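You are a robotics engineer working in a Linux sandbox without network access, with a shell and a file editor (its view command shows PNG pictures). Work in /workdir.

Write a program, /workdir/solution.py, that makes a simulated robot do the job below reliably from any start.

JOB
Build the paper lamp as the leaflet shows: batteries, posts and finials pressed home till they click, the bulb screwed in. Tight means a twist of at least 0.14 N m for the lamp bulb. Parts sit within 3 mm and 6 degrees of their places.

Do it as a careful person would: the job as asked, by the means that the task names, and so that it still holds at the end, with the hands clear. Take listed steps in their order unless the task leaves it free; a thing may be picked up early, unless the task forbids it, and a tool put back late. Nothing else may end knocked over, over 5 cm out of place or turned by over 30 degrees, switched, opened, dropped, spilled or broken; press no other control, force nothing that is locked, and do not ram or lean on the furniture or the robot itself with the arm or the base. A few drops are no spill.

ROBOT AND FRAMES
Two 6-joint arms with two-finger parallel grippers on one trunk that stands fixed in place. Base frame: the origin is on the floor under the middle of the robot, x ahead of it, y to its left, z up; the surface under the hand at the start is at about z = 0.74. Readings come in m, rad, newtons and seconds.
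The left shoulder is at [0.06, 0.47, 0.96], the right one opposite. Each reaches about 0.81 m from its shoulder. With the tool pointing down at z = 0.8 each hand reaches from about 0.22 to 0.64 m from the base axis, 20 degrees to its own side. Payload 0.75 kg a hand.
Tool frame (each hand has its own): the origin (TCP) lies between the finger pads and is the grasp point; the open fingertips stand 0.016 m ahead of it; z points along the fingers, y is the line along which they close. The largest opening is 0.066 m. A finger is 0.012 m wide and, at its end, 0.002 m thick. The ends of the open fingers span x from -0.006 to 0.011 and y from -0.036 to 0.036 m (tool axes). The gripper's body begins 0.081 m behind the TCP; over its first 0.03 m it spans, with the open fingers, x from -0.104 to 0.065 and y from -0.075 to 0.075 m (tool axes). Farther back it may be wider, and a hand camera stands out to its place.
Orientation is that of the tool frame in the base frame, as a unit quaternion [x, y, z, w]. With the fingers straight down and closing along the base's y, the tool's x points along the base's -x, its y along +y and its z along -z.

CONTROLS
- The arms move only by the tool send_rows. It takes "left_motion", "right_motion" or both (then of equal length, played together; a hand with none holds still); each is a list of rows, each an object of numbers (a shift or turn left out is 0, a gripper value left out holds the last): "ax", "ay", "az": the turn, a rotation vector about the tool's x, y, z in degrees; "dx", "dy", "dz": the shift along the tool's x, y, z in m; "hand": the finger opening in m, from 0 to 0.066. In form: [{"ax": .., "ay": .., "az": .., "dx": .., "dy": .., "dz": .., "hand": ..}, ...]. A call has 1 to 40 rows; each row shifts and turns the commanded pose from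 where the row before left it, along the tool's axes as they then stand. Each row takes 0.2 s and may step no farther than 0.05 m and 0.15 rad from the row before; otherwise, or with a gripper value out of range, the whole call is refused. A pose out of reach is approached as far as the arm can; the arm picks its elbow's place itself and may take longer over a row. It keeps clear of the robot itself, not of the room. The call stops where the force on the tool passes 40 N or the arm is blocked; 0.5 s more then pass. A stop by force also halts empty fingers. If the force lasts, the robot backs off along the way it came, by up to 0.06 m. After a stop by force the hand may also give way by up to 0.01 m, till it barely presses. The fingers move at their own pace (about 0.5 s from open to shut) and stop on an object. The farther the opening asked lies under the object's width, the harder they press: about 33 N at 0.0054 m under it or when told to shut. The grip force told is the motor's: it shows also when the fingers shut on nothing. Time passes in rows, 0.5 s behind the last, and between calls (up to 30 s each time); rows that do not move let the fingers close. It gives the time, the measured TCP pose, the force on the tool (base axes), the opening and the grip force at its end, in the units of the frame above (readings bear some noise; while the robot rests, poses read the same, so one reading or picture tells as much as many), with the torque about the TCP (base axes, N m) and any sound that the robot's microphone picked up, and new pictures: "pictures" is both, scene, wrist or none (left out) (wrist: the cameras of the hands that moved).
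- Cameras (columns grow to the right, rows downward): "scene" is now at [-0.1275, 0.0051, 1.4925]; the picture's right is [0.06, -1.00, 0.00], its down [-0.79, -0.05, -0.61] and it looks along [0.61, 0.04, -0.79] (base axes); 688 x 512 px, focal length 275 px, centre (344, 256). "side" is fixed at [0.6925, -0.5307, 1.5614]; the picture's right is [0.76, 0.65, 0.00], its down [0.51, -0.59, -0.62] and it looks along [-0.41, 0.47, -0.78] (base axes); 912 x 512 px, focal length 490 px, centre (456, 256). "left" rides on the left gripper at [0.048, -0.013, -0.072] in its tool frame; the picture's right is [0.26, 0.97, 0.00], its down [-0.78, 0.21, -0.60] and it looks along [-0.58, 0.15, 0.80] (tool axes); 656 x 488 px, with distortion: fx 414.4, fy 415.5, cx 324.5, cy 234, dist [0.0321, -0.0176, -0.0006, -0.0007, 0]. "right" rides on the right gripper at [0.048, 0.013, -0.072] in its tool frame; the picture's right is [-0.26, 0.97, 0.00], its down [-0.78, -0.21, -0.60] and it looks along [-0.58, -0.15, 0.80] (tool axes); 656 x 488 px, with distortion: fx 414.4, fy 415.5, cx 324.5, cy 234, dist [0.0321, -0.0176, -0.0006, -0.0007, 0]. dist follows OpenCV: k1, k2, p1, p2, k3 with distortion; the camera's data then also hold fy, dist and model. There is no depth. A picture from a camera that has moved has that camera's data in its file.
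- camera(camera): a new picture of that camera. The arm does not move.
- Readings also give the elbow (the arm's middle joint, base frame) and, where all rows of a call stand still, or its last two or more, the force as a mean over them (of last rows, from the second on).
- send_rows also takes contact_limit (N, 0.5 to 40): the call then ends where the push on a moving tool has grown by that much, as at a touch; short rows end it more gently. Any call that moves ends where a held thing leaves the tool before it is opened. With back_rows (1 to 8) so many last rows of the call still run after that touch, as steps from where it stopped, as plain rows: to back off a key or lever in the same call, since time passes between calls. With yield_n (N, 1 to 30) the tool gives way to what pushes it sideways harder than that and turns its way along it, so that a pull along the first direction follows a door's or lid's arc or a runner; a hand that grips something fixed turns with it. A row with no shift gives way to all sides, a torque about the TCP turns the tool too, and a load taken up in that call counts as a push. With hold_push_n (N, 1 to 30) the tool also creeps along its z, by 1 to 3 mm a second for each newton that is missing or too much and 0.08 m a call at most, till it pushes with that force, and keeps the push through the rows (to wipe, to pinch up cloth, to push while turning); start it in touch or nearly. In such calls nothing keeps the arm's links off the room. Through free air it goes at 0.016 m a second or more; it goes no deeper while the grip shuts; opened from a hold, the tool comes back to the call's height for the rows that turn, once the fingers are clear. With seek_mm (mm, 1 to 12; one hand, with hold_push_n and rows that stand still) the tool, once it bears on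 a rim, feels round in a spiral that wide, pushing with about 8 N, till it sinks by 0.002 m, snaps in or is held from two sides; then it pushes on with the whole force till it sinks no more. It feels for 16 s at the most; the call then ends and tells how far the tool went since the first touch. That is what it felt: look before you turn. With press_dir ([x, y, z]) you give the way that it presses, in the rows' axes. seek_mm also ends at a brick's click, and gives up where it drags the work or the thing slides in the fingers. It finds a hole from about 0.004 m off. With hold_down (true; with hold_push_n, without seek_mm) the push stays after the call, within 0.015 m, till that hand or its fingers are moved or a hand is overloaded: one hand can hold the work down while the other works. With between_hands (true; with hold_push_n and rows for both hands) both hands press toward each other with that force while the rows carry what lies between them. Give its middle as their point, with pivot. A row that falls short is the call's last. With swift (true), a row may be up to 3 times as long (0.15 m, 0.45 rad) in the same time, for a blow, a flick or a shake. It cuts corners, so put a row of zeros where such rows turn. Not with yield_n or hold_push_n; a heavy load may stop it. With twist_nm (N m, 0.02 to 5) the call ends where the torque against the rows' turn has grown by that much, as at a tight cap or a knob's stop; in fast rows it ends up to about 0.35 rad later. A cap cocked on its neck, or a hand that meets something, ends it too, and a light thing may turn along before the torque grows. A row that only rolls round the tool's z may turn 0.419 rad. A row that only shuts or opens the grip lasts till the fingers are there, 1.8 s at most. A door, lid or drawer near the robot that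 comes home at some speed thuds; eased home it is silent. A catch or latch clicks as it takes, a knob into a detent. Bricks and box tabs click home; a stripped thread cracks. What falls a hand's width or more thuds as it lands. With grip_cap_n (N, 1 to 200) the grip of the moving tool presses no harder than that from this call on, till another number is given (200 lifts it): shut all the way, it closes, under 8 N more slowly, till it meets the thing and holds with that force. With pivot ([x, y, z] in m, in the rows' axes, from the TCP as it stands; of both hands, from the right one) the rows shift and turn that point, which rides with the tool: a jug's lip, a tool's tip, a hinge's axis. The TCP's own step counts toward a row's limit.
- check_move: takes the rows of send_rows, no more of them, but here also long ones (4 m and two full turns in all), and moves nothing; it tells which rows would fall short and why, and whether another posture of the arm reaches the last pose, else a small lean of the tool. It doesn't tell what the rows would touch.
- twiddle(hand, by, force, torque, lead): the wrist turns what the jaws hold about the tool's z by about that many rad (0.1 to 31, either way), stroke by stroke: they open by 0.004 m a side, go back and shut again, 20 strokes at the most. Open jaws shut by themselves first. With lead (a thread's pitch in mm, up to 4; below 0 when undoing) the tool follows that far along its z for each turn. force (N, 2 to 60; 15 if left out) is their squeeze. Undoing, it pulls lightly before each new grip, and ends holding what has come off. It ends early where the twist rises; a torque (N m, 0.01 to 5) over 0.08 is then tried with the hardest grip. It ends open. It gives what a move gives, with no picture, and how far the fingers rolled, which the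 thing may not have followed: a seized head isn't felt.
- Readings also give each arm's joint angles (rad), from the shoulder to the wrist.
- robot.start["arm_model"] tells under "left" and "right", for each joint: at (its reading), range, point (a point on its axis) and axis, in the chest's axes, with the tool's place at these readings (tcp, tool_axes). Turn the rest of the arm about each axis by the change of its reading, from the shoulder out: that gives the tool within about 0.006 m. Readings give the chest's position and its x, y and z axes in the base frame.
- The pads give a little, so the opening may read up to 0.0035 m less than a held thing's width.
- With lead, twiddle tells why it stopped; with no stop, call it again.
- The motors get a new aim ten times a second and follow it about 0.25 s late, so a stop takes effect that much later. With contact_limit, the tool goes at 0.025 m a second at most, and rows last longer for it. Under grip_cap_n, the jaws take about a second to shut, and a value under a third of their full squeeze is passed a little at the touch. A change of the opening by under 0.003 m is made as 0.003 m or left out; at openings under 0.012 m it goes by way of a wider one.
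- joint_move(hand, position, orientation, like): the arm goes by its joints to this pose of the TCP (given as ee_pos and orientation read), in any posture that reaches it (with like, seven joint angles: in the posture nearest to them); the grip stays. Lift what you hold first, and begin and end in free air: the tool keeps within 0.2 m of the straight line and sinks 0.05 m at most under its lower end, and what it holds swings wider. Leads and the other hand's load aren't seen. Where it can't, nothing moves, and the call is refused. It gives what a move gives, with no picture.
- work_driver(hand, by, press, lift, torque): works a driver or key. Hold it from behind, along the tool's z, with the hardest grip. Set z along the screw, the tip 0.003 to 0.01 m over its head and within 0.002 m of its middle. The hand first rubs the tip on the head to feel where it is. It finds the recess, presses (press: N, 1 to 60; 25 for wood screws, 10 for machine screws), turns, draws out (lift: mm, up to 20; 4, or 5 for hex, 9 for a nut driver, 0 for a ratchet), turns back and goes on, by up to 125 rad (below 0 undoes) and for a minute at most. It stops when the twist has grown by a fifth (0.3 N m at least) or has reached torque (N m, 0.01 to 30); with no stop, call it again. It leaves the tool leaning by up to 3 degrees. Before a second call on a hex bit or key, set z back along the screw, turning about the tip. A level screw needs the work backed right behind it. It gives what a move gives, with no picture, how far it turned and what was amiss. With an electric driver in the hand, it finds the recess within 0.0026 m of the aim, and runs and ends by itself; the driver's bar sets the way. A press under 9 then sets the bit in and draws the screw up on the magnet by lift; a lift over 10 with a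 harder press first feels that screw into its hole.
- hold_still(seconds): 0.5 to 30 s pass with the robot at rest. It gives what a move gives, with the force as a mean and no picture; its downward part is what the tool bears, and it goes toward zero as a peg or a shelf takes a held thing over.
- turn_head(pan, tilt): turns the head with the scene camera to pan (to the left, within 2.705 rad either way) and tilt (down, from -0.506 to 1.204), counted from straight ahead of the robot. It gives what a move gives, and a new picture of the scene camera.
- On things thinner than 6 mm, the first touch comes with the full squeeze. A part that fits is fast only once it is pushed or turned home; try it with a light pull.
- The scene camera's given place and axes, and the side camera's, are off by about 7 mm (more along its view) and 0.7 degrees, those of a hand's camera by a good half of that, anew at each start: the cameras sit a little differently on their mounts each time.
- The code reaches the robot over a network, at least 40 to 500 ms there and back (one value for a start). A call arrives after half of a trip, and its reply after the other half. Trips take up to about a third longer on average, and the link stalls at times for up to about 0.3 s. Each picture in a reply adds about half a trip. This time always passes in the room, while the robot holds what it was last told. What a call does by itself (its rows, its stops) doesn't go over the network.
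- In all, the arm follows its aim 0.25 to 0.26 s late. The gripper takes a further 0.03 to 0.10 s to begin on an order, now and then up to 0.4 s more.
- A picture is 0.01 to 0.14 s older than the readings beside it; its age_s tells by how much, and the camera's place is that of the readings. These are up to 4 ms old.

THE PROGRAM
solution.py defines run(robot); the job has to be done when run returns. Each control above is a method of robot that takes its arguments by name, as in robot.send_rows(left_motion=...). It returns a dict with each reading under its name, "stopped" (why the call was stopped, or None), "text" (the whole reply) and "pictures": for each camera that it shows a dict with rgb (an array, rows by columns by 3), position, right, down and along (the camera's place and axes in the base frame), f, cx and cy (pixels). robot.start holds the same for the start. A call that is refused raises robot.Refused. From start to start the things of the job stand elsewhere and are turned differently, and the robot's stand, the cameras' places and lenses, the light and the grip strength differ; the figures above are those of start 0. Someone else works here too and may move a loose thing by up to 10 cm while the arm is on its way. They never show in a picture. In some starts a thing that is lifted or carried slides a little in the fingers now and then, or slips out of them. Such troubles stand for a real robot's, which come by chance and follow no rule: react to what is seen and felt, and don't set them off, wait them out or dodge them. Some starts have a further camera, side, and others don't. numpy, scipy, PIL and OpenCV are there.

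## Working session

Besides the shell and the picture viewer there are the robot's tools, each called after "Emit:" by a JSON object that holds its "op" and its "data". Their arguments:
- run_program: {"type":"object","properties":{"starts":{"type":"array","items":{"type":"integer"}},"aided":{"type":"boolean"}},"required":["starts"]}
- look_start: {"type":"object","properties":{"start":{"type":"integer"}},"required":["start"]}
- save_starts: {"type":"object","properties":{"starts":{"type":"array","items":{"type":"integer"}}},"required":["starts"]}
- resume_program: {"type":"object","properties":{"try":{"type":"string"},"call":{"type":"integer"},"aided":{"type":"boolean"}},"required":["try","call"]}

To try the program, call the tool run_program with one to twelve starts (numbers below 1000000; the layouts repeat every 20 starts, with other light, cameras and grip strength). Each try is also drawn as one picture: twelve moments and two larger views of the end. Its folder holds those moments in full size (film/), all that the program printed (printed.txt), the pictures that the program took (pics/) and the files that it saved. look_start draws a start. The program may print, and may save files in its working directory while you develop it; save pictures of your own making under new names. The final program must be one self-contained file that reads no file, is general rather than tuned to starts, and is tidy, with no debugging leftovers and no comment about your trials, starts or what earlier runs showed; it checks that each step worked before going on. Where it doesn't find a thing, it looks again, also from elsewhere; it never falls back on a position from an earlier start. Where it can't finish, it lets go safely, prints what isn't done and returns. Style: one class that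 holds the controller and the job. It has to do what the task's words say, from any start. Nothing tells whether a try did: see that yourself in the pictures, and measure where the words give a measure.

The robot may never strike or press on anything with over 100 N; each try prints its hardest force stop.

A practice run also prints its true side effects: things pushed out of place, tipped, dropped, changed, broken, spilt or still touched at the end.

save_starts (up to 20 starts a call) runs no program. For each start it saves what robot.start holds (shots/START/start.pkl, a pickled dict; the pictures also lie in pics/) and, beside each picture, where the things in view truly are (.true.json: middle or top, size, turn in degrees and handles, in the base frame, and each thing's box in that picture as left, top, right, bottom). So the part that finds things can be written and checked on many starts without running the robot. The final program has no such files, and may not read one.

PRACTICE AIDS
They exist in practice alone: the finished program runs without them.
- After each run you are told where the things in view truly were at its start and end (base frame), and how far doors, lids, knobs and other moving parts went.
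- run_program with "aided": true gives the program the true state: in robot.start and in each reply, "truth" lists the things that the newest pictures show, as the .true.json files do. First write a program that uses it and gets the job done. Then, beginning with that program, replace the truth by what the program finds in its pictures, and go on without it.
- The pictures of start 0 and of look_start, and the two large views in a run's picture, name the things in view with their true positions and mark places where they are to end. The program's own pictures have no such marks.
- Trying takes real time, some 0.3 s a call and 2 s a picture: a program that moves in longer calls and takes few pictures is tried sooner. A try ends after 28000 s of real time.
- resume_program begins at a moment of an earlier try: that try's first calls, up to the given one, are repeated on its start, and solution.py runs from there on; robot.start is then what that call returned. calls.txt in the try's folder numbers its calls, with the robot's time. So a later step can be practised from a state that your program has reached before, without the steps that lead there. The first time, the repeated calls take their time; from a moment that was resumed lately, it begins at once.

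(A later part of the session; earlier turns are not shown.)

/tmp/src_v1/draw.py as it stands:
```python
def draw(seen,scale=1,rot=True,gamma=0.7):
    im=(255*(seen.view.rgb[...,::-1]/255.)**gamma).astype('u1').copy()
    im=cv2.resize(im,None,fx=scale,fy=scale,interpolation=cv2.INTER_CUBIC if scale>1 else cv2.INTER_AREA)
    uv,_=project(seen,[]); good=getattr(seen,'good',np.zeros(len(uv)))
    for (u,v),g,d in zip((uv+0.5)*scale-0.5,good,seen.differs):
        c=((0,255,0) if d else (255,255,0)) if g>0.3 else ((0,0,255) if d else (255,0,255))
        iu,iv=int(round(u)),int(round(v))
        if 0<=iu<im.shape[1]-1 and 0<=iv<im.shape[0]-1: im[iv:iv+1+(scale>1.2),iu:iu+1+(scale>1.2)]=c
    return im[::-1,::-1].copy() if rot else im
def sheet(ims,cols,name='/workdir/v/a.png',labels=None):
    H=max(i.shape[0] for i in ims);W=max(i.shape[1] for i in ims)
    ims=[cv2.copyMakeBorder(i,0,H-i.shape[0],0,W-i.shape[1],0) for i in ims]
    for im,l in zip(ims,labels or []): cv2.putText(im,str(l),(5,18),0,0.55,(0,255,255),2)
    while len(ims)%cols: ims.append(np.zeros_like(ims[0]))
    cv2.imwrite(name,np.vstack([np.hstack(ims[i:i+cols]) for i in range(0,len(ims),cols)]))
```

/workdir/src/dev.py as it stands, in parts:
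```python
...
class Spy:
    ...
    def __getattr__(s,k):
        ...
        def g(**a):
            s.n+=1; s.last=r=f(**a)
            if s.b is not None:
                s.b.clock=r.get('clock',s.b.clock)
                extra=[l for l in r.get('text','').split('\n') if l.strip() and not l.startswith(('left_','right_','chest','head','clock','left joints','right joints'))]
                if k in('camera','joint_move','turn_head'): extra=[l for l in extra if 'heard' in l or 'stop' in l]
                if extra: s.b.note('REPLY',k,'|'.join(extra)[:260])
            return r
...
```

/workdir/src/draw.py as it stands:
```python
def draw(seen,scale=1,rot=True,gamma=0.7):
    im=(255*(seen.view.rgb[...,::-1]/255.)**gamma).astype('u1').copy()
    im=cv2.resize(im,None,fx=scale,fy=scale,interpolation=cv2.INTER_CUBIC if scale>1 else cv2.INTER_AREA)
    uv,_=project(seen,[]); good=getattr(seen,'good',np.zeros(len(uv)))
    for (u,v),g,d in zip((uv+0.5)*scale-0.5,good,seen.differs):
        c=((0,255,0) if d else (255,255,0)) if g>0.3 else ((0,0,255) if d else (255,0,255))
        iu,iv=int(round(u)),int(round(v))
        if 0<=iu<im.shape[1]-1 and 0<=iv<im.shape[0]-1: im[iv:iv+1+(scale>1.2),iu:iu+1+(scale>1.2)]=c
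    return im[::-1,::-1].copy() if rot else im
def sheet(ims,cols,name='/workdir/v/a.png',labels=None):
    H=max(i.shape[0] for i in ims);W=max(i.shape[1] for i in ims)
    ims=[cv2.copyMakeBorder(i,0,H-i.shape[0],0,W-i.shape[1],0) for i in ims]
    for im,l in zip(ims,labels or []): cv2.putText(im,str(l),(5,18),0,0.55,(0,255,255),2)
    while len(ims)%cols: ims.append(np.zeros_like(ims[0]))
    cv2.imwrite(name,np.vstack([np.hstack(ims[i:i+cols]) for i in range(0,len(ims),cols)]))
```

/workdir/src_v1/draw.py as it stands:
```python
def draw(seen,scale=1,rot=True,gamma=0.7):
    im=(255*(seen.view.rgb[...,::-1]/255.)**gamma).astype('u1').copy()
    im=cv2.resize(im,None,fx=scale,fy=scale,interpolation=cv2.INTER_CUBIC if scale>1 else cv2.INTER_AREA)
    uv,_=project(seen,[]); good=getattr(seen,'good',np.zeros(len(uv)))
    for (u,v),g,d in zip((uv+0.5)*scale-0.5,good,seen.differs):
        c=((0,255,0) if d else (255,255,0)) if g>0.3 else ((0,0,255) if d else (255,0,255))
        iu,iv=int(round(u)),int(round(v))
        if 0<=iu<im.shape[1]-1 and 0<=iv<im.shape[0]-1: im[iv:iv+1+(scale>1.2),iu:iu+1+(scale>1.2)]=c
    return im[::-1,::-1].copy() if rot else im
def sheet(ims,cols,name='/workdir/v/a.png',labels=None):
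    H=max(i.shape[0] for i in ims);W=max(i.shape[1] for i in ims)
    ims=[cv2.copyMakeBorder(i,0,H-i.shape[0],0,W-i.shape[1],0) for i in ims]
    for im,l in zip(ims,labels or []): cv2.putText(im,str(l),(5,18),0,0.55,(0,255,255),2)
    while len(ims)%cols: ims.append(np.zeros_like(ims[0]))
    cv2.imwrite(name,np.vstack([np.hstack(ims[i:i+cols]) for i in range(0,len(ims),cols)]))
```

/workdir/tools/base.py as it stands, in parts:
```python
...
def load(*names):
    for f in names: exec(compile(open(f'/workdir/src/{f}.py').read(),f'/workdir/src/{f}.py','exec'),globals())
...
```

```bash
cd /workdir && for s in 100 105 107 108 109; do echo == $s; grep -E 'TAKE (panel|frame|roof)|STEP|SETBACK|RETRY|AGAIN|JUMP|DONE|stop' runs/015_start$s/dev.txt | awk '/DONE post/{n++} n>=4' | grep -v -E 'DONE post' | awk '/DONE frame/{exit} {print}' | cut -c1-150; done
```

```text
== 100
[540 906] TAKE panel [-0.1598 -0.1504 -0.0003] right z [ 0.932   0.     -0.3624] at [0.    0.    0.127] put_in 2.743
[546 931] SETBACK the panel is not where it was
[549 942] TAKE panel [-0.16   -0.1504 -0.    ] right z [ 0.932   0.     -0.3624] at [0.    0.    0.127] put_in 2.925
[558 962] STEP put_in right 1.155
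[608 1016] DONE panel
[608 1016] TAKE panel [-0.1596 -0.2104 -0.0003] right z [-0.1987  0.     -0.9801] at [ 0.04  -0.     0.127] pass_over 0.6751
[611 1031] SETBACK the panel is not where it was
[613 1035] TAKE panel [-0.1598 -0.2708 -0.0001] right z [-0.3894  0.     -0.9211] at [ 0.04  -0.     0.127] pass_over 0.9734
[623 1051] STEP pass_over right -1.291
[641 1077] STEP put_in left 2.029
[657 1104] RETRY
[670 1116] RETRY
[709 1154] DONE panel
[709 1154] TAKE panel [-0.16   -0.3306 -0.0001] right z [-0.6442  0.     -0.7648] at [ 0.    -0.     0.127] put_in 4.133
[712 1168] SETBACK the panel is not where it was
[714 1171] TAKE panel [-0.1602 -0.3303 -0.    ] right z [-0.6442  0.     -0.7648] at [ 0.    -0.     0.127] put_in 4.117
[724 1184] JUMP
[724 1184] STEP put_in right 1.891
[763 1235] DONE panel
[763 1235] TAKE panel [-0.16   -0.2106 -0.0002] right z [-0.5646  0.     -0.8253] at [0.    0.    0.127] put_in 3.986
[766 1247] SETBACK the panel is not where it was
[772 1264] TAKE panel [-0.1603 -0.2103  0.0002] right z [-0.5646  0.     -0.8253] at [0.    0.    0.127] put_in 3.932
[783 1278] STEP put_in right 1.841
[817 1320] DONE panel
[817 1320] TAKE frame [0.0003 0.2205 0.0122] left z [-0.     -0.6442 -0.7648] at [-0.0607 -0.0026  0.0029] put_in 4.214
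[828 1341] STEP put_in left 2.12
== 105
[422 682] TAKE panel [-0.1599 -0.1507 -0.0001] right z [ 0.9636  0.     -0.2675] at [0.    0.    0.127] put_in 2.558
[432 708] STEP put_in right 0.8264
[475 757] AGAIN panel 1
[483 770] SETBACK the jaws missed the panel
[489 785] DONE panel
[489 785] TAKE panel [-0.1599 -0.2106 -0.0004] right z [-0.1987  0.     -0.9801] at [ 0.028 -0.     0.127] pass_over 0.6706
[492 799] SETBACK the panel is not where it was
[494 802] TAKE panel [-0.16   -0.3306 -0.0001] right z [-0.3894  0.     -0.9211] at [ 0.028 -0.     0.127] pass_over 0.9005
[504 817] STEP pass_over right -1.273
[522 844] STEP put_in left 1.989
[556 884] DONE panel
[556 884] TAKE panel [-0.1599 -0.2707 -0.0001] right z [-0.6442  0.     -0.7648] at [ 0.    -0.     0.127] put_in 3.961
[559 896] SETBACK the panel is not where it was
[561 902] TAKE panel [-0.1601 -0.2702 -0.0012] right z [-0.6442  0.     -0.7648] at [ 0.    -0.     0.127] put_in 3.963
[570 915] STEP put_in right 2.067
[609 964] DONE panel
[609 964] TAKE panel [-0.16   -0.2107 -0.0002] right z [-0.6442  0.     -0.7648] at [ 0.    -0.     0.127] put_in 3.887
[622 989] STEP put_in right 2.117
[656 1030] DONE panel
[656 1030] TAKE frame [0.0004 0.2203 0.0123] left z [-0.     -0.7833 -0.6216] at [-0.0607 -0.0031  0.0035] put_in 4.216
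[667 1053] STEP put_in left 2.118
== 107
[465 690] TAKE panel [-0.16   -0.1507 -0.    ] right z [ 0.8415  0.     -0.5403] at [0.    0.    0.127] put_in 3.55
[469 713] SETBACK the panel is not where it was
[471 721] TAKE panel [-0.1601 -0.1503 -0.0003] right z [ 0.8415  0.     -0.5403] at [0.    0.    0.127] put_in 3.654
[481 739] STEP put_in right 1.873
[496 760] RETRY
[509 772] RETRY
[549 809] DONE panel
[549 809] TAKE panel [-0.1601 -0.2104  0.0002] right z [-0.2955  0.     -0.9553] at [ 0.04  -0.     0.127] pass_over 0.6811
[552 822] SETBACK the panel is not where it was
[554 827] TAKE panel [-0.1599 -0.2104 -0.    ] right z [-0.3894  0.     -0.9211] at [ 0.028 -0.     0.127] pass_over 0.9892
[563 842] STEP pass_over right -1.288
[581 869] STEP put_in left 2.153
[615 908] DONE panel
[615 908] TAKE panel [-0.1599 -0.2706 -0.0002] right z [-0.5646  0.     -0.8253] at [0.    0.    0.127] put_in 4.247
[618 920] SETBACK the panel is not where it was
[624 930] TAKE panel [-0.1601 -0.3307 -0.0002] right z [-0.6442  0.     -0.7648] at [ 0.    -0.     0.127] put_in 4.384
[626 937] SETBACK the panel is not where it was
[628 939] TAKE panel [-0.1601 -0.3302 -0.0001] right z [-0.6442  0.     -0.7648] at [ 0.    -0.     0.127] put_in 4.68
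[638 950] STEP put_in right 2.106
[677 1000] DONE panel
[677 1000] TAKE panel [-0.1601 -0.2707 -0.0004] right z [-0.4794  0.     -0.8776] at [0.    0.    0.127] put_in 4.245
[687 1019] STEP put_in right 2.133
[733 1072] DONE panel
[733 1072] TAKE frame [0.0004 0.2205 0.0123] left z [-0.     -0.5646 -0.8253] at [ 0.0607 -0.0023  0.0027] put_in 4.224
[746 1097] STEP put_in left 2.134
== 108
[505 1028] TAKE panel [-0.16   -0.1508 -0.0007] right z [ 0.932   0.     -0.3624] at [-0.028  0.     0.127] put_in 1.583
[506 1042] REPLY send_rows stops so far: 1, the hardest at 40 N
[507 1043] REPLY send_rows stops so far: 1, the hardest at 40 N
[508 1052] REPLY send_rows stops so far: 1, the hardest at 40 N
[509 1054] REPLY send_rows stops so far: 1, the hardest at 40 N
[510 1054] SETBACK the panel is not where it was
[511 1062] REPLY send_rows stops so far: 1, the hardest at 40 N
[512 1062] TAKE panel [-0.1598 -0.1505 -0.    ] right z [ 0.932   0.     -0.3624] at [-0.028  0.     0.127] put_in 1.714
[513 1075] REPLY send_rows stops so far: 1, the hardest at 40 N
[515 1077] REPLY send_rows stops so far: 1, the hardest at 40 N
[517 1079] REPLY send_rows stops so far: 1, the hardest at 40 N
[518 1081] REPLY send_rows stops so far: 1, the hardest at 40 N
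[519 1082] REPLY send_rows stops so far: 1, the hardest at 40 N
[520 1084] REPLY send_rows stops so far: 1, the hardest at 40 N
[521 1086] REPLY send_rows stops so far: 1, the hardest at 40 N
[522 1086] STEP put_in right 0.7511
[523 1095] REPLY send_rows stops so far: 1, the hardest at 40 N
[524 1097] REPLY send_rows stops so far: 1, the hardest at 40 N
[525 1098] REPLY send_rows stops so far: 1, the hardest at 40 N
[526 1102] REPLY send_rows stops so far: 1, the hardest at 40 N
[529 1105] REPLY send_rows stops so far: 1, the hardest at 40 N
[532 1110] REPLY send_rows stops so far: 1, the hardest at 40 N
[535 1113] REPLY send_rows stops so far: 1, the hardest at 40 N
[536 1114] REPLY send_rows stops so far: 1, the hardest at 40 N
[538 1114] RETRY
[539 1118] REPLY send_rows stops so far: 1, the hardest at 40 N
[542 1121] REPLY send_rows stops so far: 1, the hardest at 40 N
[545 1126] REPLY send_rows stops so far: 1, the hardest at 40 N
[548 1129] REPLY send_rows stops so far: 1, the hardest at 40 N
[549 1130] REPLY send_rows stops so far: 1, the hardest at 40 N
[551 1130] RETRY
[552 1134] REPLY send_rows stops so far: 1, the hardest at 40 N
[555 1137] REPLY send_rows stops so far: 1, the hardest at 40 N
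[558 1142] REPLY send_rows stops so far: 1, the hardest at 40 N
[561 1146] REPLY send_rows stops so far: 1, the hardest at 40 N
[562 1147] REPLY send_rows stops so far: 1, the hardest at 40 N
[564 1147] RETRY
[565 1151] REPLY send_rows stops so far: 1, the hardest at 40 N
[568 1154] REPLY send_rows stops so far: 1, the hardest at 40 N
[571 1158] REPLY send_rows stops so far: 1, the hardest at 40 N
[574 1162] REPLY send_rows stops so far: 1, the hardest at 40 N
[575 1163] REPLY send_rows stops so far: 1, the hardest at 40 N
[578 1166] REPLY send_rows stops so far: 1, the hardest at 40 N
[581 1170] REPLY send_rows stops so far: 1, the hardest at 40 N
[584 1174] REPLY send_rows stops so far: 1, the hardest at 40 N
[585 1175] REPLY send_rows stops so far: 1, the hardest at 40 N
[588 1179] REPLY send_rows stops so far: 1, the hardest at 40 N
[591 1183] REPLY send_rows stops so far: 1, the hardest at 40 N
[594 1188] REPLY send_rows stops so far: 1, the hardest at 40 N
[597 1191] REPLY send_rows stops so far: 1, the hardest at 40 N
[600 1195] REPLY send_rows stops so far: 1, the hardest at 40 N
[601 1196] REPLY send_rows stops so far: 1, the hardest at 40 N
[604 1199] REPLY send_rows stops so far: 1, the hardest at 40 N
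[605 1200] REPLY send_rows stops so far: 1, the hardest at 40 N
[608 1203] REPLY send_rows stops so far: 1, the hardest at 40 N
[609 1205] REPLY send_rows stops so far: 1, the hardest at 40 N
[610 1206] REPLY send_rows stops so far: 1, the hardest at 40 N
[612 1206] AGAIN panel 1
[613 1216] REPLY send_rows stops so far: 1, the hardest at 40 N
[614 1224] REPLY send_rows stops so far: 1, the hardest at 40 N
[615 1224] SETBACK the panel is not where it was
[616 1231] REPLY send_rows stops so far: 1, the hardest at 40 N
[617 1231] DONE panel
[617 1231] TAKE panel [-0.1598 -0.2106 -0.    ] right z [-0.1987  0.     -0.9801] at [ 0.028 -0.     0.127] pass_over 0.6772
[618 1240] REPLY send_rows stops so far: 1, the hardest at 40 N
[619 1242] REPLY send_rows stops so far: 1, the hardest at 40 N
[620 1242] SETBACK the panel is not where it was
[621 1248] REPLY send_rows stops so far: 1, the hardest at 40 N
[622 1248] TAKE panel [-0.1602 -0.3306 -0.0002] right z [-0.5646  0.     -0.8253] at [ 0.04  -0.     0.127] pass_over 0.9333
[623 1255] REPLY send_rows stops so far: 1, the hardest at 40 N
[624 1255] SETBACK the panel is not where it was
[625 1260] REPLY send_rows stops so far: 1, the hardest at 40 N
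[626 1260] TAKE panel [-0.1602 -0.21   -0.0006] right z [-0.2955  0.     -0.9553] at [ 0.04  -0.     0.127] pass_over 1.263
[627 1268] REPLY send_rows stops so far: 1, the hardest at 40 N
[628 1268] SETBACK the panel is not where it was
[629 1274] REPLY send_rows stops so far: 1, the hardest at 40 N
[630 1274] TAKE panel [-0.16   -0.2103  0.0001] right z [-0.3894  0.     -0.9211] at [ 0.04  -0.     0.127] pass_over 1.785
[631 1282] REPLY send_rows stops so far: 1, the hardest at 40 N
[633 1285] REPLY send_rows stops so far: 1, the hardest at 40 N
[635 1287] REPLY send_rows stops so far: 1, the hardest at 40 N
[636 1288] REPLY send_rows stops so far: 1, the hardest at 40 N
[637 1290] REPLY send_rows stops so far: 1, the hardest at 40 N
[638 1292] REPLY send_rows stops so far: 1, the hardest at 40 N
[639 1292] STEP pass_over right -1.254
[640 1298] REPLY send_rows stops so far: 1, the hardest at 40 N
[641 1299] REPLY send_rows stops so far: 1, the hardest at 40 N
[643 1305] REPLY send_rows stops so far: 1, the hardest at 40 N
[646 1308] REPLY send_rows stops so far: 1, the hardest at 40 N
[649 1312] REPLY send_rows stops so far: 1, the hardest at 40 N
[650 1313] REPLY send_rows stops so far: 1, the hardest at 40 N
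[651 1314] REPLY send_rows stops so far: 1, the hardest at 40 N
[652 1315] REPLY send_rows stops so far: 1, the hardest at 40 N
[653 1317] REPLY send_rows stops so far: 1, the hardest at 40 N
[654 1319] REPLY send_rows stops so far: 1, the hardest at 40 N
[657 1324] REPLY send_rows stops so far: 1, the hardest at 40 N
[657 1324] STEP put_in left 2.258
[658 1334] REPLY send_rows stops so far: 1, the hardest at 40 N
[659 1336] REPLY send_rows stops so far: 1, the hardest at 40 N
[660 1338] REPLY send_rows stops so far: 1, the hardest at 40 N
[661 1347] REPLY send_rows stops so far: 1, the hardest at 40 N
[662 1351] REPLY send_rows stops so far: 1, the hardest at 40 N
[665 1354] REPLY send_rows stops so far: 1, the hardest at 40 N
[668 1359] REPLY send_rows stops so far: 1, the hardest at 40 N
[671 1363] REPLY send_rows stops so far: 1, the hardest at 40 N
[672 1364] REPLY send_rows stops so far: 1, the hardest at 40 N
[675 1367] REPLY send_rows stops so far: 1, the hardest at 40 N
[678 1372] REPLY send_rows stops so far: 1, the hardest at 40 N
[681 1377] REPLY send_rows stops so far: 1, the hardest at 40 N
[684 1382] REPLY send_rows stops so far: 1, the hardest at 40 N
[687 1386] REPLY send_rows stops so far: 1, the hardest at 40 N
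[690 1391] REPLY send_rows stops so far: 1, the hardest at 40 N
[693 1394] REPLY send_rows stops so far: 1, the hardest at 40 N
[696 1398] REPLY send_rows stops so far: 1, the hardest at 40 N
[697 1399] REPLY send_rows stops so far: 1, the hardest at 40 N
[700 1402] REPLY send_rows stops so far: 1, the hardest at 40 N
[701 1404] REPLY send_rows stops so far: 1, the hardest at 40 N
[702 1406] REPLY send_rows stops so far: 1, the hardest at 40 N
[704 1406] DONE panel
[704 1406] TAKE panel [-0.16   -0.3307  0.0002] right z [-0.7174  0.     -0.6967] at [ 0.    -0.     0.127] put_in 3.763
[705 1415] REPLY send_rows stops so far: 1, the hardest at 40 N
[706 1421] REPLY send_rows stops so far: 1, the hardest at 40 N
[708 1424] REPLY send_rows stops so far: 1, the hardest at 40 N
[710 1426] REPLY send_rows stops so far: 1, the hardest at 40 N
[711 1427] REPLY send_rows stops so far: 1, the hardest at 40 N
[712 1429] REPLY send_rows stops so far: 1, the hardest at 40 N
[713 1431] REPLY send_rows stops so far: 1, the hardest at 40 N
[714 1431] JUMP
[714 1431] STEP put_in right 2.108
[715 1441] REPLY send_rows stops so far: 1, the hardest at 40 N
[716 1445] REPLY send_rows stops so far: 1, the hardest at 40 N
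[717 1446] REPLY send_rows stops so far: 1, the hardest at 40 N
[718 1455] REPLY send_rows stops so far: 1, the hardest at 40 N
[719 1458] REPLY send_rows stops so far: 1, the hardest at 40 N
[722 1461] REPLY send_rows stops so far: 1, the hardest at 40 N
[724 1461] JUMP
[725 1467] REPLY send_rows stops so far: 1, the hardest at 40 N
[728 1471] REPLY send_rows stops so far: 1, the hardest at 40 N
[729 1472] REPLY send_rows stops so far: 1, the hardest at 40 N
[732 1475] REPLY send_rows stops so far: 1, the hardest at 40 N
[735 1480] REPLY send_rows stops so far: 1, the hardest at 40 N
[738 1484] REPLY send_rows stops so far: 1, the hardest at 40 N
[739 1485] REPLY send_rows stops so far: 1, the hardest at 40 N
[742 1490] REPLY send_rows stops so far: 1, the hardest at 40 N
[745 1495] REPLY send_rows stops so far: 1, the hardest at 40 N
[747 1495] JUMP
[748 1500] REPLY send_rows stops so far: 1, the hardest at 40 N
[751 1504] REPLY send_rows stops so far: 1, the hardest at 40 N
[754 1507] REPLY send_rows stops so far: 1, the hardest at 40 N
[755 1509] REPLY send_rows stops so far: 1, the hardest at 40 N
[756 1511] REPLY send_rows stops so far: 1, the hardest at 40 N
[758 1511] DONE panel
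[758 1511] TAKE panel [-0.1598 -0.2701 -0.0002] right z [-0.6442  0.     -0.7648] at [ 0.    -0.     0.127] put_in 3.798
[759 1520] REPLY send_rows stops so far: 1, the hardest at 40 N
[760 1529] REPLY send_rows stops so far: 1, the hardest at 40 N
[761 1529] SETBACK the panel is not where it was
[762 1534] REPLY send_rows stops so far: 1, the hardest at 40 N
[763 1534] TAKE panel [-0.1601 -0.2699  0.0001] right z [-0.7174  0.     -0.6967] at [ 0.    -0.     0.127] put_in 3.735
[764 1539] REPLY send_rows stops so far: 1, the hardest at 40 N
[766 1541] REPLY send_rows stops so far: 1, the hardest at 40 N
[768 1543] REPLY send_rows stops so far: 1, the hardest at 40 N
[769 1545] REPLY send_rows stops so far: 1, the hardest at 40 N
[770 1546] REPLY send_rows stops so far: 1, the hardest at 40 N
[771 1547] REPLY send_rows stops so far: 1, the hardest at 40 N
[772 1549] REPLY send_rows stops so far: 1, the hardest at 40 N
[773 1551] REPLY send_rows stops so far: 1, the hardest at 40 N
[774 1551] STEP put_in right 1.952
[775 1558] REPLY send_rows stops so far: 1, the hardest at 40 N
[776 1559] REPLY send_rows stops so far: 1, the hardest at 40 N
[777 1563] REPLY send_rows stops so far: 1, the hardest at 40 N
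[780 1567] REPLY send_rows stops so far: 1, the hardest at 40 N
[783 1572] REPLY send_rows stops so far: 1, the hardest at 40 N
[786 1576] REPLY send_rows stops so far: 1, the hardest at 40 N
[787 1577] REPLY send_rows stops so far: 1, the hardest at 40 N
[790 1580] REPLY send_rows stops so far: 1, the hardest at 40 N
[793 1585] REPLY send_rows stops so far: 1, the hardest at 40 N
[796 1590] REPLY send_rows stops so far: 1, the hardest at 40 N
[799 1595] REPLY send_rows stops so far: 1, the hardest at 40 N
[802 1600] REPLY send_rows stops so far: 1, the hardest at 40 N
[805 1605] REPLY send_rows stops so far: 1, the hardest at 40 N
[808 1608] REPLY send_rows stops so far: 1, the hardest at 40 N
[809 1610] REPLY send_rows stops so far: 1, the hardest at 40 N
[810 1612] REPLY send_rows stops so far: 1, the hardest at 40 N
[812 1612] DONE panel
[812 1612] TAKE frame [0.0005 0.2204 0.0122] left z [-0.     -0.7174 -0.6967] at [-0.0607 -0.0029  0.0032] put_in 4.215
[813 1619] REPLY send_rows stops so far: 1, the hardest at 40 N
[814 1627] REPLY send_rows stops so far: 1, the hardest at 40 N
[816 1629] REPLY send_rows stops so far: 1, the hardest at 40 N
[818 1632] REPLY send_rows stops so far: 1, the hardest at 40 N
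[819 1633] REPLY send_rows stops so far: 1, the hardest at 40 N
[820 1634] REPLY send_rows stops so far: 1, the hardest at 40 N
[821 1636] REPLY send_rows stops so far: 1, the hardest at 40 N
[822 1638] REPLY send_rows stops so far: 1, the hardest at 40 N
[823 1638] STEP put_in left 2.122
[824 1645] REPLY send_rows stops so far: 1, the hardest at 40 N
[825 1646] REPLY send_rows stops so far: 1, the hardest at 40 N
[826 1651] REPLY send_rows stops so far: 1, the hardest at 40 N
[829 1655] REPLY send_rows stops so far: 1, the hardest at 40 N
[832 1660] REPLY send_rows stops so far: 1, the hardest at 40 N
[835 1664] REPLY send_rows stops so far: 1, the hardest at 40 N
[838 1667] REPLY send_rows stops so far: 1, the hardest at 40 N
[841 1671] REPLY send_rows stops so far: 1, the hardest at 40 N
[842 1672] REPLY send_rows stops so far: 1, the hardest at 40 N
[845 1676] REPLY send_rows stops so far: 1, the hardest at 40 N
[846 1678] REPLY send_rows stops so far: 1, the hardest at 40 N
[849 1681] REPLY send_rows stops so far: 1, the hardest at 40 N
[850 1682] REPLY send_rows stops so far: 1, the hardest at 40 N
[851 1684] REPLY send_rows stops so far: 1, the hardest at 40 N
== 109
[459 840] TAKE panel [-0.1599 -0.1498 -0.0001] right z [ 0.9636  0.     -0.2675] at [0.    0.    0.127] put_in 2.502
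[464 865] SETBACK the panel is not where it was
[466 873] TAKE panel [-0.16   -0.1498 -0.    ] right z [ 0.9636  0.     -0.2675] at [0.    0.    0.127] put_in 2.662
[476 893] STEP put_in right 0.7432
[519 949] AGAIN panel 1
[522 966] SETBACK the panel is not where it was
[525 977] DONE panel
[525 977] TAKE panel [-0.1598 -0.2103 -0.0002] right z [-0.1987  0.     -0.9801] at [ 0.028 -0.     0.127] pass_over 0.6753
[528 992] SETBACK the panel is not where it was
[530 998] TAKE panel [-0.1598 -0.2704  0.0001] right z [-0.2955  0.     -0.9553] at [ 0.04  -0.     0.127] pass_over 0.9848
[532 1007] SETBACK the panel is not where it was
[534 1012] TAKE panel [-0.1601 -0.2703 -0.0001] right z [-0.2955  0.     -0.9553] at [ 0.028 -0.     0.127] pass_over 1.148
[543 1027] STEP pass_over right -1.342
[560 1057] STEP put_in left 2.006
[603 1118] DONE panel
[603 1118] TAKE panel [-0.1598 -0.3306 -0.0003] right z [-0.6442  0.     -0.7648] at [ 0.    -0.     0.127] put_in 3.9
[606 1131] SETBACK the panel is not where it was
[608 1136] TAKE panel [-0.1601 -0.3302  0.0003] right z [-0.6442  0.     -0.7648] at [ 0.    -0.     0.127] put_in 3.845
[617 1151] STEP put_in right 2.033
[659 1212] DONE panel
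[659 1212] TAKE panel [-0.1602 -0.2103  0.0002] right z [-0.6442  0.     -0.7648] at [ 0.    -0.     0.127] put_in 3.727
[663 1229] SETBACK the panel is not where it was
[665 1232] TAKE panel [-0.1602 -0.2098  0.0002] right z [-0.6442  0.     -0.7648] at [0.    0.    0.127] put_in 3.87
[676 1249] STEP put_in right 1.884
[722 1308] DONE panel
[722 1308] TAKE frame [0.0004 0.2205 0.0123] left z [-0.     -0.6442 -0.7648] at [-0.0607 -0.0026  0.0029] put_in 4.215
[733 1331] STEP put_in left 2.119
```

```bash
cd /workdir && sed -i "s/if extra: s.b.note/extra=[l for l in extra if 'stops so far' not in l]\n                if extra: s.b.note/" src/dev.py && cat tools/ocrop.py; for s in 100 105 107 108 109; do grep -v 'stops so far' runs/015_start$s/dev.txt | grep -B1 -E 'SETBACK the panel is not' | grep ' see ' | sed "s/^/$s /" | cut -c1-150; done
```

```text
# ocrop.py cols size zoom run:shot:hand[:du:dv] ... (overlays)
import sys,cv2,numpy as np
exec(open('/workdir/src/draw.py').read())
cols=int(sys.argv[1]); S=int(sys.argv[2]); Z=float(sys.argv[3]); ims=[]; labs=[]
for a in sys.argv[4:]:
    p=a.split(':'); h={'l':'left','r':'right'}[p[2]]
    im=cv2.imread(f'/workdir/runs/{p[0]}/see{int(p[1]):03d}_{h}.jpg'); du,dv=(int(p[3]),int(p[4])) if len(p)>3 else (0,0)
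    im=cv2.getRectSubPix(im,(int(S*1.5),int(S*1.5)),(1.5*(331+du),1.5*(254+dv))) if S else im
    ims.append(cv2.resize(im,None,fx=Z/1.5,fy=Z/1.5,interpolation=cv2.INTER_CUBIC if Z>1.5 else cv2.INTER_AREA)); labs.append(a[4:])
sheet(ims,cols,labels=labs)
100 [546 931] see 142 r [0.1, -0.2, -0.1, -0.4, -0.1, 0.2] 0.65/390 panel 0.20/98 [-0.0, -0.0, 0.0, -0.1, 0.0, 0.0]
100 [611 1031] see 161 r [-0.3, -1.1, -0.8, 1.0, 0.6, -0.7] 0.52/495 panel 0.17/55 [-0.0, 0.0, 0.0, -0.4, 0.0, -0.1]
100 [712 1168] see 190 r [0.0, -0.1, -0.0, 0.1, 0.2, 0.2] 0.49/230 panel 0.21/108 [0.0, 0.1, 0.0, 0.3, -0.0, -0.1]
100 [766 1247] see 207 r [-0.0, -0.0, 0.1, -0.3, 0.4, 1.3] 0.53/477 panel 0.13/136 [0.0, -0.0, -0.0, -0.2, 0.0, 0.3]
105 [492 799] see 126 r [-0.2, -1.0, -0.6, -1.1, 0.8, -1.6] 0.70/449 panel 0.23/69 [-0.0, -0.0, 0.0, -1.5, -0.0, -0.0]
105 [559 896] see 145 r [0.1, -0.3, -0.3, -2.5, 0.8, -1.8] 0.64/360 panel 0.11/107 [-0.0, 0.0, 0.0, -0.6, -0.0, -0.1]
107 [469 713] see 119 r [0.0, -0.2, -0.5, -3.1, 1.1, 0.2] 0.65/637 panel 0.24/111 [0.0, -0.0, -0.0, -0.5, -0.1, -0.2]
107 [552 822] see 144 r [0.3, 0.6, -0.1, -0.2, -0.6, -1.3] 0.67/466 panel 0.04/55 [-0.0, 0.0, 0.0, -0.0, -0.0, -0.0]
107 [618 920] see 163 r [0.4, 0.2, -0.7, -1.2, 0.4, -1.3] 0.48/428 panel 0.15/114 [-0.0, 0.0, 0.0, -0.0, -0.0, -0.1]
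107 [626 937] see 167 r [0.2, -0.0, -0.4, -0.3, 0.3, -0.1] 0.61/345 panel 0.16/119 [-0.0, 0.0, 0.0, 0.0, 0.0, -0.1]
108 [510 1054] see 124 r [0.3, -0.6, -0.4, -0.6, 0.9, -0.7] 0.67/593 panel 0.14/85 [0.0, -0.0, 0.0, -0.2, -0.0, 0.0]
108 [615 1224] see 155 l [-0.4, -0.1, -0.0, -0.9, -0.7, -0.2] 0.77/574 panel 0.01/63 [0.0, -0.1, -0.0, -1.8, -0.2, 0.4]
108 [620 1242] see 157 r [0.3, 0.1, -0.1, 0.1, -0.0, 1.5] 0.58/423 panel 0.07/73 [0.0, 0.0, 0.0, -0.0, -0.0, 0.0]
108 [624 1255] see 159 r [0.1, 0.2, -0.2, -0.1, 0.1, 0.9] 0.40/279 panel 0.05/65 [-0.0, 0.0, 0.0, 0.1, 0.0, 0.0]
108 [628 1268] see 161 r [-0.2, -0.4, 0.1, -0.2, 0.5, -0.8] 0.66/453 panel 0.19/66 [-0.2, 0.2, -1.4, -11.5, -3.9, 1.5]
108 [761 1529] see 201 r [0.2, 0.1, 0.0, 0.0, 0.5, 0.7] 0.61/394 panel 0.03/117 [-0.0, 0.0, 0.0, -0.0, -0.0, -0.0]
109 [464 865] see 114 r [-0.1, -0.1, -0.2, -0.6, -0.4, -1.0] 0.62/385 panel 0.18/66 [-0.0, -0.0, 0.0, -0.2, 0.0, -0.0]
109 [522 966] see 131 l [-0.0, 0.0, 0.1, -1.2, -0.5, -0.6] 0.54/313 panel 0.14/27 [-0.0, -0.1, -0.0, 0.3, 0.1, 0.7]
109 [528 992] see 133 r [-0.4, 0.3, 0.1, 0.2, -0.9, 0.3] 0.42/313 panel 0.07/50 [-0.0, 0.0, -0.0, 0.3, -0.0, -0.0]
109 [532 1007] see 135 r [-0.5, 0.2, -0.1, 0.6, -0.0, 0.6] 0.44/303 panel 0.03/47 [-0.0, 0.0, -0.0, 0.4, -0.0, -0.1]
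109 [606 1131] see 156 r [-0.1, 0.2, -0.1, -0.5, -0.2, 0.3] 0.48/226 panel 0.15/85 [-0.0, 0.0, 0.0, 0.3, 0.0, -0.0]
109 [663 1229] see 173 r [-0.2, 0.2, 0.1, -0.7, 0.1, 0.3] 0.57/315 panel 0.19/84 [0.0, -0.1, -0.0, -0.4, -0.1, 0.3]
```

```bash
cd /workdir && python3 tools/ocrop.py 3 0 0.8 015_start100:142:r 015_start100:161:r 015_start100:207:r 015_start108:201:r 015_start107:144:r 015_start108:155:l
```

```text
(no output)
```

View /workdir/v/a.png

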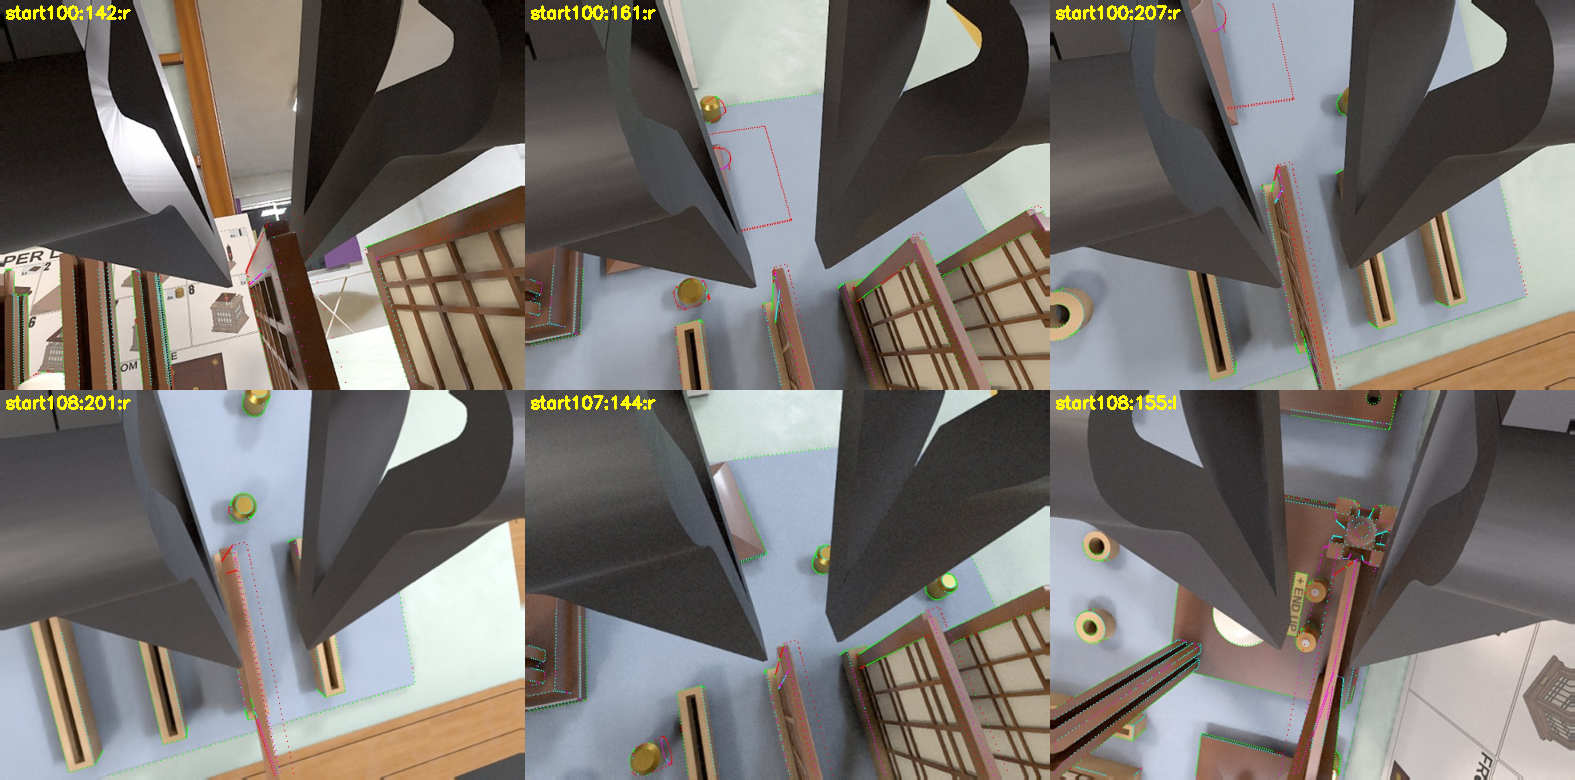

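```bash
cd /workdir && cat > /tmp/q.py <<'E'
import pickle,sys,numpy as np
np.set_printoptions(precision=1,suppress=True,linewidth=200)
s=sys.argv[1]; shots=list(map(int,sys.argv[2:]))
L=pickle.load(open(f'/workdir/runs/{s}/log.pkl','rb'))
for e in L:
    if 'shot' in e and e['shot'] in shots:
        P=[T for n,T in e['views'][0]['bodies'] if n=='panel']
        o=[]
        for T in P:
            k=round((-0.15-T[1,3])/0.06); 
            if abs(T[0,3]+0.16)<0.01 and T[2,3]<0.01:
                top=T@[0,0,0.134,1]; o.append(f'{k}: foot {(T[1,3]+0.15+0.06*k)*1e3:.1f} top {(top[1]+0.15+0.06*k)*1e3:.1f} x {(top[0]+.16)*1e3:.1f} z {T[2,3]*1e3:.1f}')
        print(e['shot'],' | '.join(o))
E
python3 /tmp/q.py 015_start107 1 3 5 8 10 12 14 40 80 118 119 120 121 122 143 144 145 146 147 148 162 163 164 165 166 167 168 169 170;  python3 /tmp/q.py 015_start100 1 14 141 142 143 144 145 160 161 162 163 164 189 190 191 192 193 206 207 208 209 210 211 212
```

```text
1 0: foot -0.5 top 4.3 x -0.3 z 0.0 | 1: foot -0.5 top 4.9 x 0.0 z 0.0 | 2: foot -0.5 top 4.9 x 0.0 z 0.0 | 3: foot -0.5 top 4.9 x 0.0 z 0.0
3 0: foot -0.6 top 3.1 x 0.0 z 0.0 | 1: foot -0.5 top 4.7 x 0.3 z 0.0 | 2: foot -0.5 top 4.7 x 0.4 z 0.0 | 3: foot -0.5 top 4.9 x -0.2 z -0.0
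5 0: foot -0.7 top 2.8 x -0.0 z 0.0 | 1: foot -0.5 top 4.7 x 0.3 z 0.0 | 2: foot -0.5 top 4.7 x 0.4 z 0.0 | 3: foot -0.5 top 4.9 x -0.2 z -0.0
8 0: foot -0.8 top 4.8 x -0.1 z -0.0 | 1: foot -0.6 top 4.3 x -0.0 z -0.0 | 2: foot -0.5 top 4.7 x 0.3 z 0.0 | 3: foot -0.5 top 4.9 x -0.3 z -0.0
10 0: foot -0.8 top 5.0 x -0.1 z -0.0 | 1: foot -0.6 top 4.4 x -0.2 z -0.0 | 2: foot -0.5 top 4.7 x 0.3 z 0.0 | 3: foot -0.5 top 4.9 x -0.2 z -0.0
12 0: foot -0.8 top 5.0 x -0.1 z -0.1 | 1: foot -0.6 top 4.4 x -0.1 z -0.1 | 2: foot -0.6 top 4.7 x 0.2 z -0.0 | 3: foot -0.6 top 4.3 x -0.5 z -0.0
14 0: foot -0.7 top 5.1 x -0.1 z -0.0 | 1: foot -0.5 top 4.5 x -0.2 z -0.0 | 2: foot -0.6 top 4.8 x -0.0 z -0.1 | 3: foot -0.7 top 4.5 x -0.2 z 0.0
40 0: foot -0.7 top 5.2 x -0.0 z 0.0 | 1: foot -0.5 top 4.6 x -0.1 z -0.0 | 2: foot -0.6 top 4.9 x 0.1 z -0.0 | 3: foot -0.7 top 4.5 x -0.1 z 0.0
80 0: foot -0.7 top 5.1 x 0.0 z 0.0 | 1: foot -0.5 top 4.5 x -0.0 z 0.0 | 2: foot -0.6 top 4.8 x 0.1 z -0.0 | 3: foot -0.7 top 4.5 x -0.0 z 0.0
118 0: foot -0.7 top 5.4 x 0.1 z -0.0 | 1: foot -0.5 top 4.6 x -0.0 z -0.0 | 2: foot -0.6 top 4.9 x 0.1 z -0.0 | 3: foot -0.7 top 4.5 x -0.0 z 0.0
119 0: foot -0.7 top 5.4 x 0.0 z -0.0 | 1: foot -0.5 top 4.7 x -0.0 z 0.1 | 2: foot -0.6 top 5.0 x 0.1 z -0.2 | 3: foot -0.7 top 4.5 x -0.0 z 0.0
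120 0: foot -0.3 top 6.1 x -0.5 z -0.3 | 1: foot -0.5 top 4.8 x -0.1 z 0.2 | 2: foot -0.6 top 5.2 x 0.1 z -0.1 | 3: foot -0.6 top 4.7 x -0.1 z -0.0
121 0: foot -0.6 top 6.5 x -0.5 z -0.5 | 1: foot -0.4 top 4.8 x -0.1 z 0.2 | 2: foot -0.6 top 5.2 x 0.1 z -0.1 | 3: foot -0.6 top 4.7 x -0.1 z -0.0
122 0: foot -0.7 top 6.4 x -0.5 z -0.3 | 1: foot -0.4 top 4.9 x -0.1 z 0.2 | 2: foot -0.5 top 5.3 x 0.1 z -0.1 | 3: foot -0.6 top 4.7 x -0.1 z -0.0
143 1: foot -0.4 top 4.8 x -0.1 z 0.2 | 2: foot -0.5 top 5.2 x 0.1 z -0.2 | 3: foot -0.6 top 4.7 x -0.0 z -0.0
144 1: foot -0.4 top 4.8 x -0.1 z 0.2 | 2: foot -0.5 top 5.2 x 0.1 z -0.1 | 3: foot -0.6 top 4.7 x -0.0 z -0.0
145 1: foot -0.4 top 5.6 x 0.9 z -0.0 | 2: foot -0.6 top 5.4 x 0.1 z -0.1 | 3: foot -0.7 top 4.9 x -0.0 z -0.1
146 1: foot -0.4 top 6.2 x 0.0 z -1.0 | 2: foot -0.6 top 5.5 x 0.1 z -0.2 | 3: foot -0.7 top 5.0 x -0.0 z -0.1
147 1: foot -0.5 top 6.3 x -0.0 z -1.4 | 2: foot -0.6 top 5.5 x 0.1 z -0.2 | 3: foot -0.7 top 5.0 x -0.1 z -0.1
148 2: foot -0.6 top 5.5 x 0.1 z -0.2 | 3: foot -0.7 top 5.0 x -0.1 z -0.2
162 2: foot -0.6 top 5.5 x 0.0 z -0.2 | 3: foot -0.7 top 5.0 x -0.1 z -0.2
163 2: foot -0.6 top 5.5 x 0.0 z -0.2 | 3: foot -0.7 top 5.0 x -0.1 z -0.2
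164 2: foot -0.4 top 7.6 x -0.1 z 0.0 | 3: foot -0.7 top 5.1 x -0.1 z -0.2
165 2: foot -0.2 top 5.2 x 1.3 z -0.0 | 3: foot -0.7 top 5.1 x -0.1 z -0.2
166 2: foot -0.2 top 7.9 x -0.4 z -0.6 | 3: foot -0.7 top 5.1 x -0.1 z -0.2
167 2: foot -0.3 top 8.2 x -0.5 z -0.4 | 3: foot -0.7 top 5.1 x -0.1 z -0.2
168 2: foot -0.5 top 8.4 x -0.4 z -0.4 | 3: foot -0.2 top 7.7 x -0.7 z -0.1
169 2: foot -0.5 top 8.4 x -0.4 z -0.4 | 3: foot -0.8 top 8.1 x -0.4 z -1.1
170 2: foot -0.5 top 8.4 x -0.4 z -0.3 | 3: foot -1.1 top 8.1 x -0.5 z -1.0
1 0: foot -0.5 top 4.9 x 0.0 z 0.0 | 1: foot -0.5 top 4.9 x 0.0 z 0.0 | 2: foot -0.5 top 4.9 x 0.0 z 0.0 | 3: foot -0.5 top 4.9 x 0.0 z 0.0
14 0: foot -0.5 top 4.7 x 0.2 z -0.3 | 1: foot -0.5 top 4.1 x 0.2 z -0.3 | 2: foot -0.6 top 4.5 x 0.2 z -0.0 | 3: foot -0.6 top 4.2 x 0.1 z 0.1
141 0: foot -0.4 top 5.1 x 0.3 z -0.3 | 1: foot -0.4 top 4.4 x 0.3 z -0.3 | 2: foot -0.6 top 4.7 x 0.3 z -0.1 | 3: foot -0.5 top 4.2 x 0.1 z 0.0
142 0: foot -0.4 top 5.1 x 0.3 z -0.3 | 1: foot -0.4 top 4.4 x 0.3 z -0.3 | 2: foot -0.6 top 4.7 x 0.3 z -0.1 | 3: foot -0.5 top 4.3 x 0.1 z 0.0
143 0: foot -0.4 top 6.2 x -0.1 z -0.0 | 1: foot -0.4 top 4.5 x 0.3 z -0.3 | 2: foot -0.7 top 4.8 x 0.3 z -0.1 | 3: foot -0.5 top 4.4 x 0.1 z 0.0
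144 0: foot -0.5 top 6.3 x 0.1 z -0.3 | 1: foot -0.4 top 4.5 x 0.3 z -0.3 | 2: foot -0.7 top 4.8 x 0.3 z -0.1 | 3: foot -0.5 top 4.4 x 0.1 z 0.0
145 0: foot -0.5 top 6.3 x 0.4 z -0.4 | 1: foot -0.4 top 4.5 x 0.3 z -0.3 | 2: foot -0.7 top 4.8 x 0.3 z -0.1 | 3: foot -0.5 top 4.4 x 0.1 z 0.0
160 1: foot -0.4 top 4.5 x 0.3 z -0.3 | 2: foot -0.7 top 4.9 x 0.3 z -0.1 | 3: foot -0.5 top 4.4 x 0.1 z 0.0
161 1: foot -0.4 top 4.6 x 0.3 z -0.3 | 2: foot -0.7 top 5.0 x 0.2 z -0.2 | 3: foot -0.5 top 4.5 x 0.0 z -0.0
162 1: foot -0.6 top 5.4 x -0.0 z -0.0 | 2: foot -0.8 top 5.1 x 0.2 z -0.1 | 3: foot -0.5 top 4.6 x 0.0 z 0.0
163 1: foot -0.6 top 5.8 x -0.1 z -0.3 | 2: foot -0.8 top 5.2 x 0.2 z -0.1 | 3: foot -0.5 top 4.7 x 0.0 z 0.0
164 1: foot -0.7 top 5.8 x -0.1 z -0.3 | 2: foot -0.8 top 5.3 x 0.2 z -0.1 | 3: foot -0.5 top 4.7 x 0.0 z 0.0
189 1: foot -0.8 top 6.0 x -0.2 z -0.4 | 3: foot -0.6 top 4.8 x -0.0 z -0.1
190 1: foot -0.8 top 6.0 x -0.2 z -0.4 | 3: foot -0.5 top 4.8 x -0.0 z -0.0
191 1: foot -0.7 top 6.0 x -0.2 z -0.2 | 3: foot -0.3 top 6.7 x -0.4 z -0.0
192 1: foot -0.7 top 6.0 x -0.2 z -0.2 | 3: foot -1.2 top 7.1 x -0.3 z -0.2
193 1: foot -0.7 top 6.0 x -0.2 z -0.2 | 3: foot -1.1 top 7.0 x -0.4 z -0.1
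206 1: foot -0.6 top 6.0 x -0.1 z -0.2
207 1: foot -0.6 top 6.0 x -0.1 z -0.3
208 1: foot -0.6 top 7.4 x -0.1 z -0.0
209 1: foot -0.2 top 7.5 x 0.2 z -0.1
210 1: foot -0.3 top 7.4 x -0.5 z 0.2
211 1: foot -0.1 top 7.3 x -0.6 z 0.3
212 1: foot -0.1 top 7.3 x -0.6 z 0.2
```

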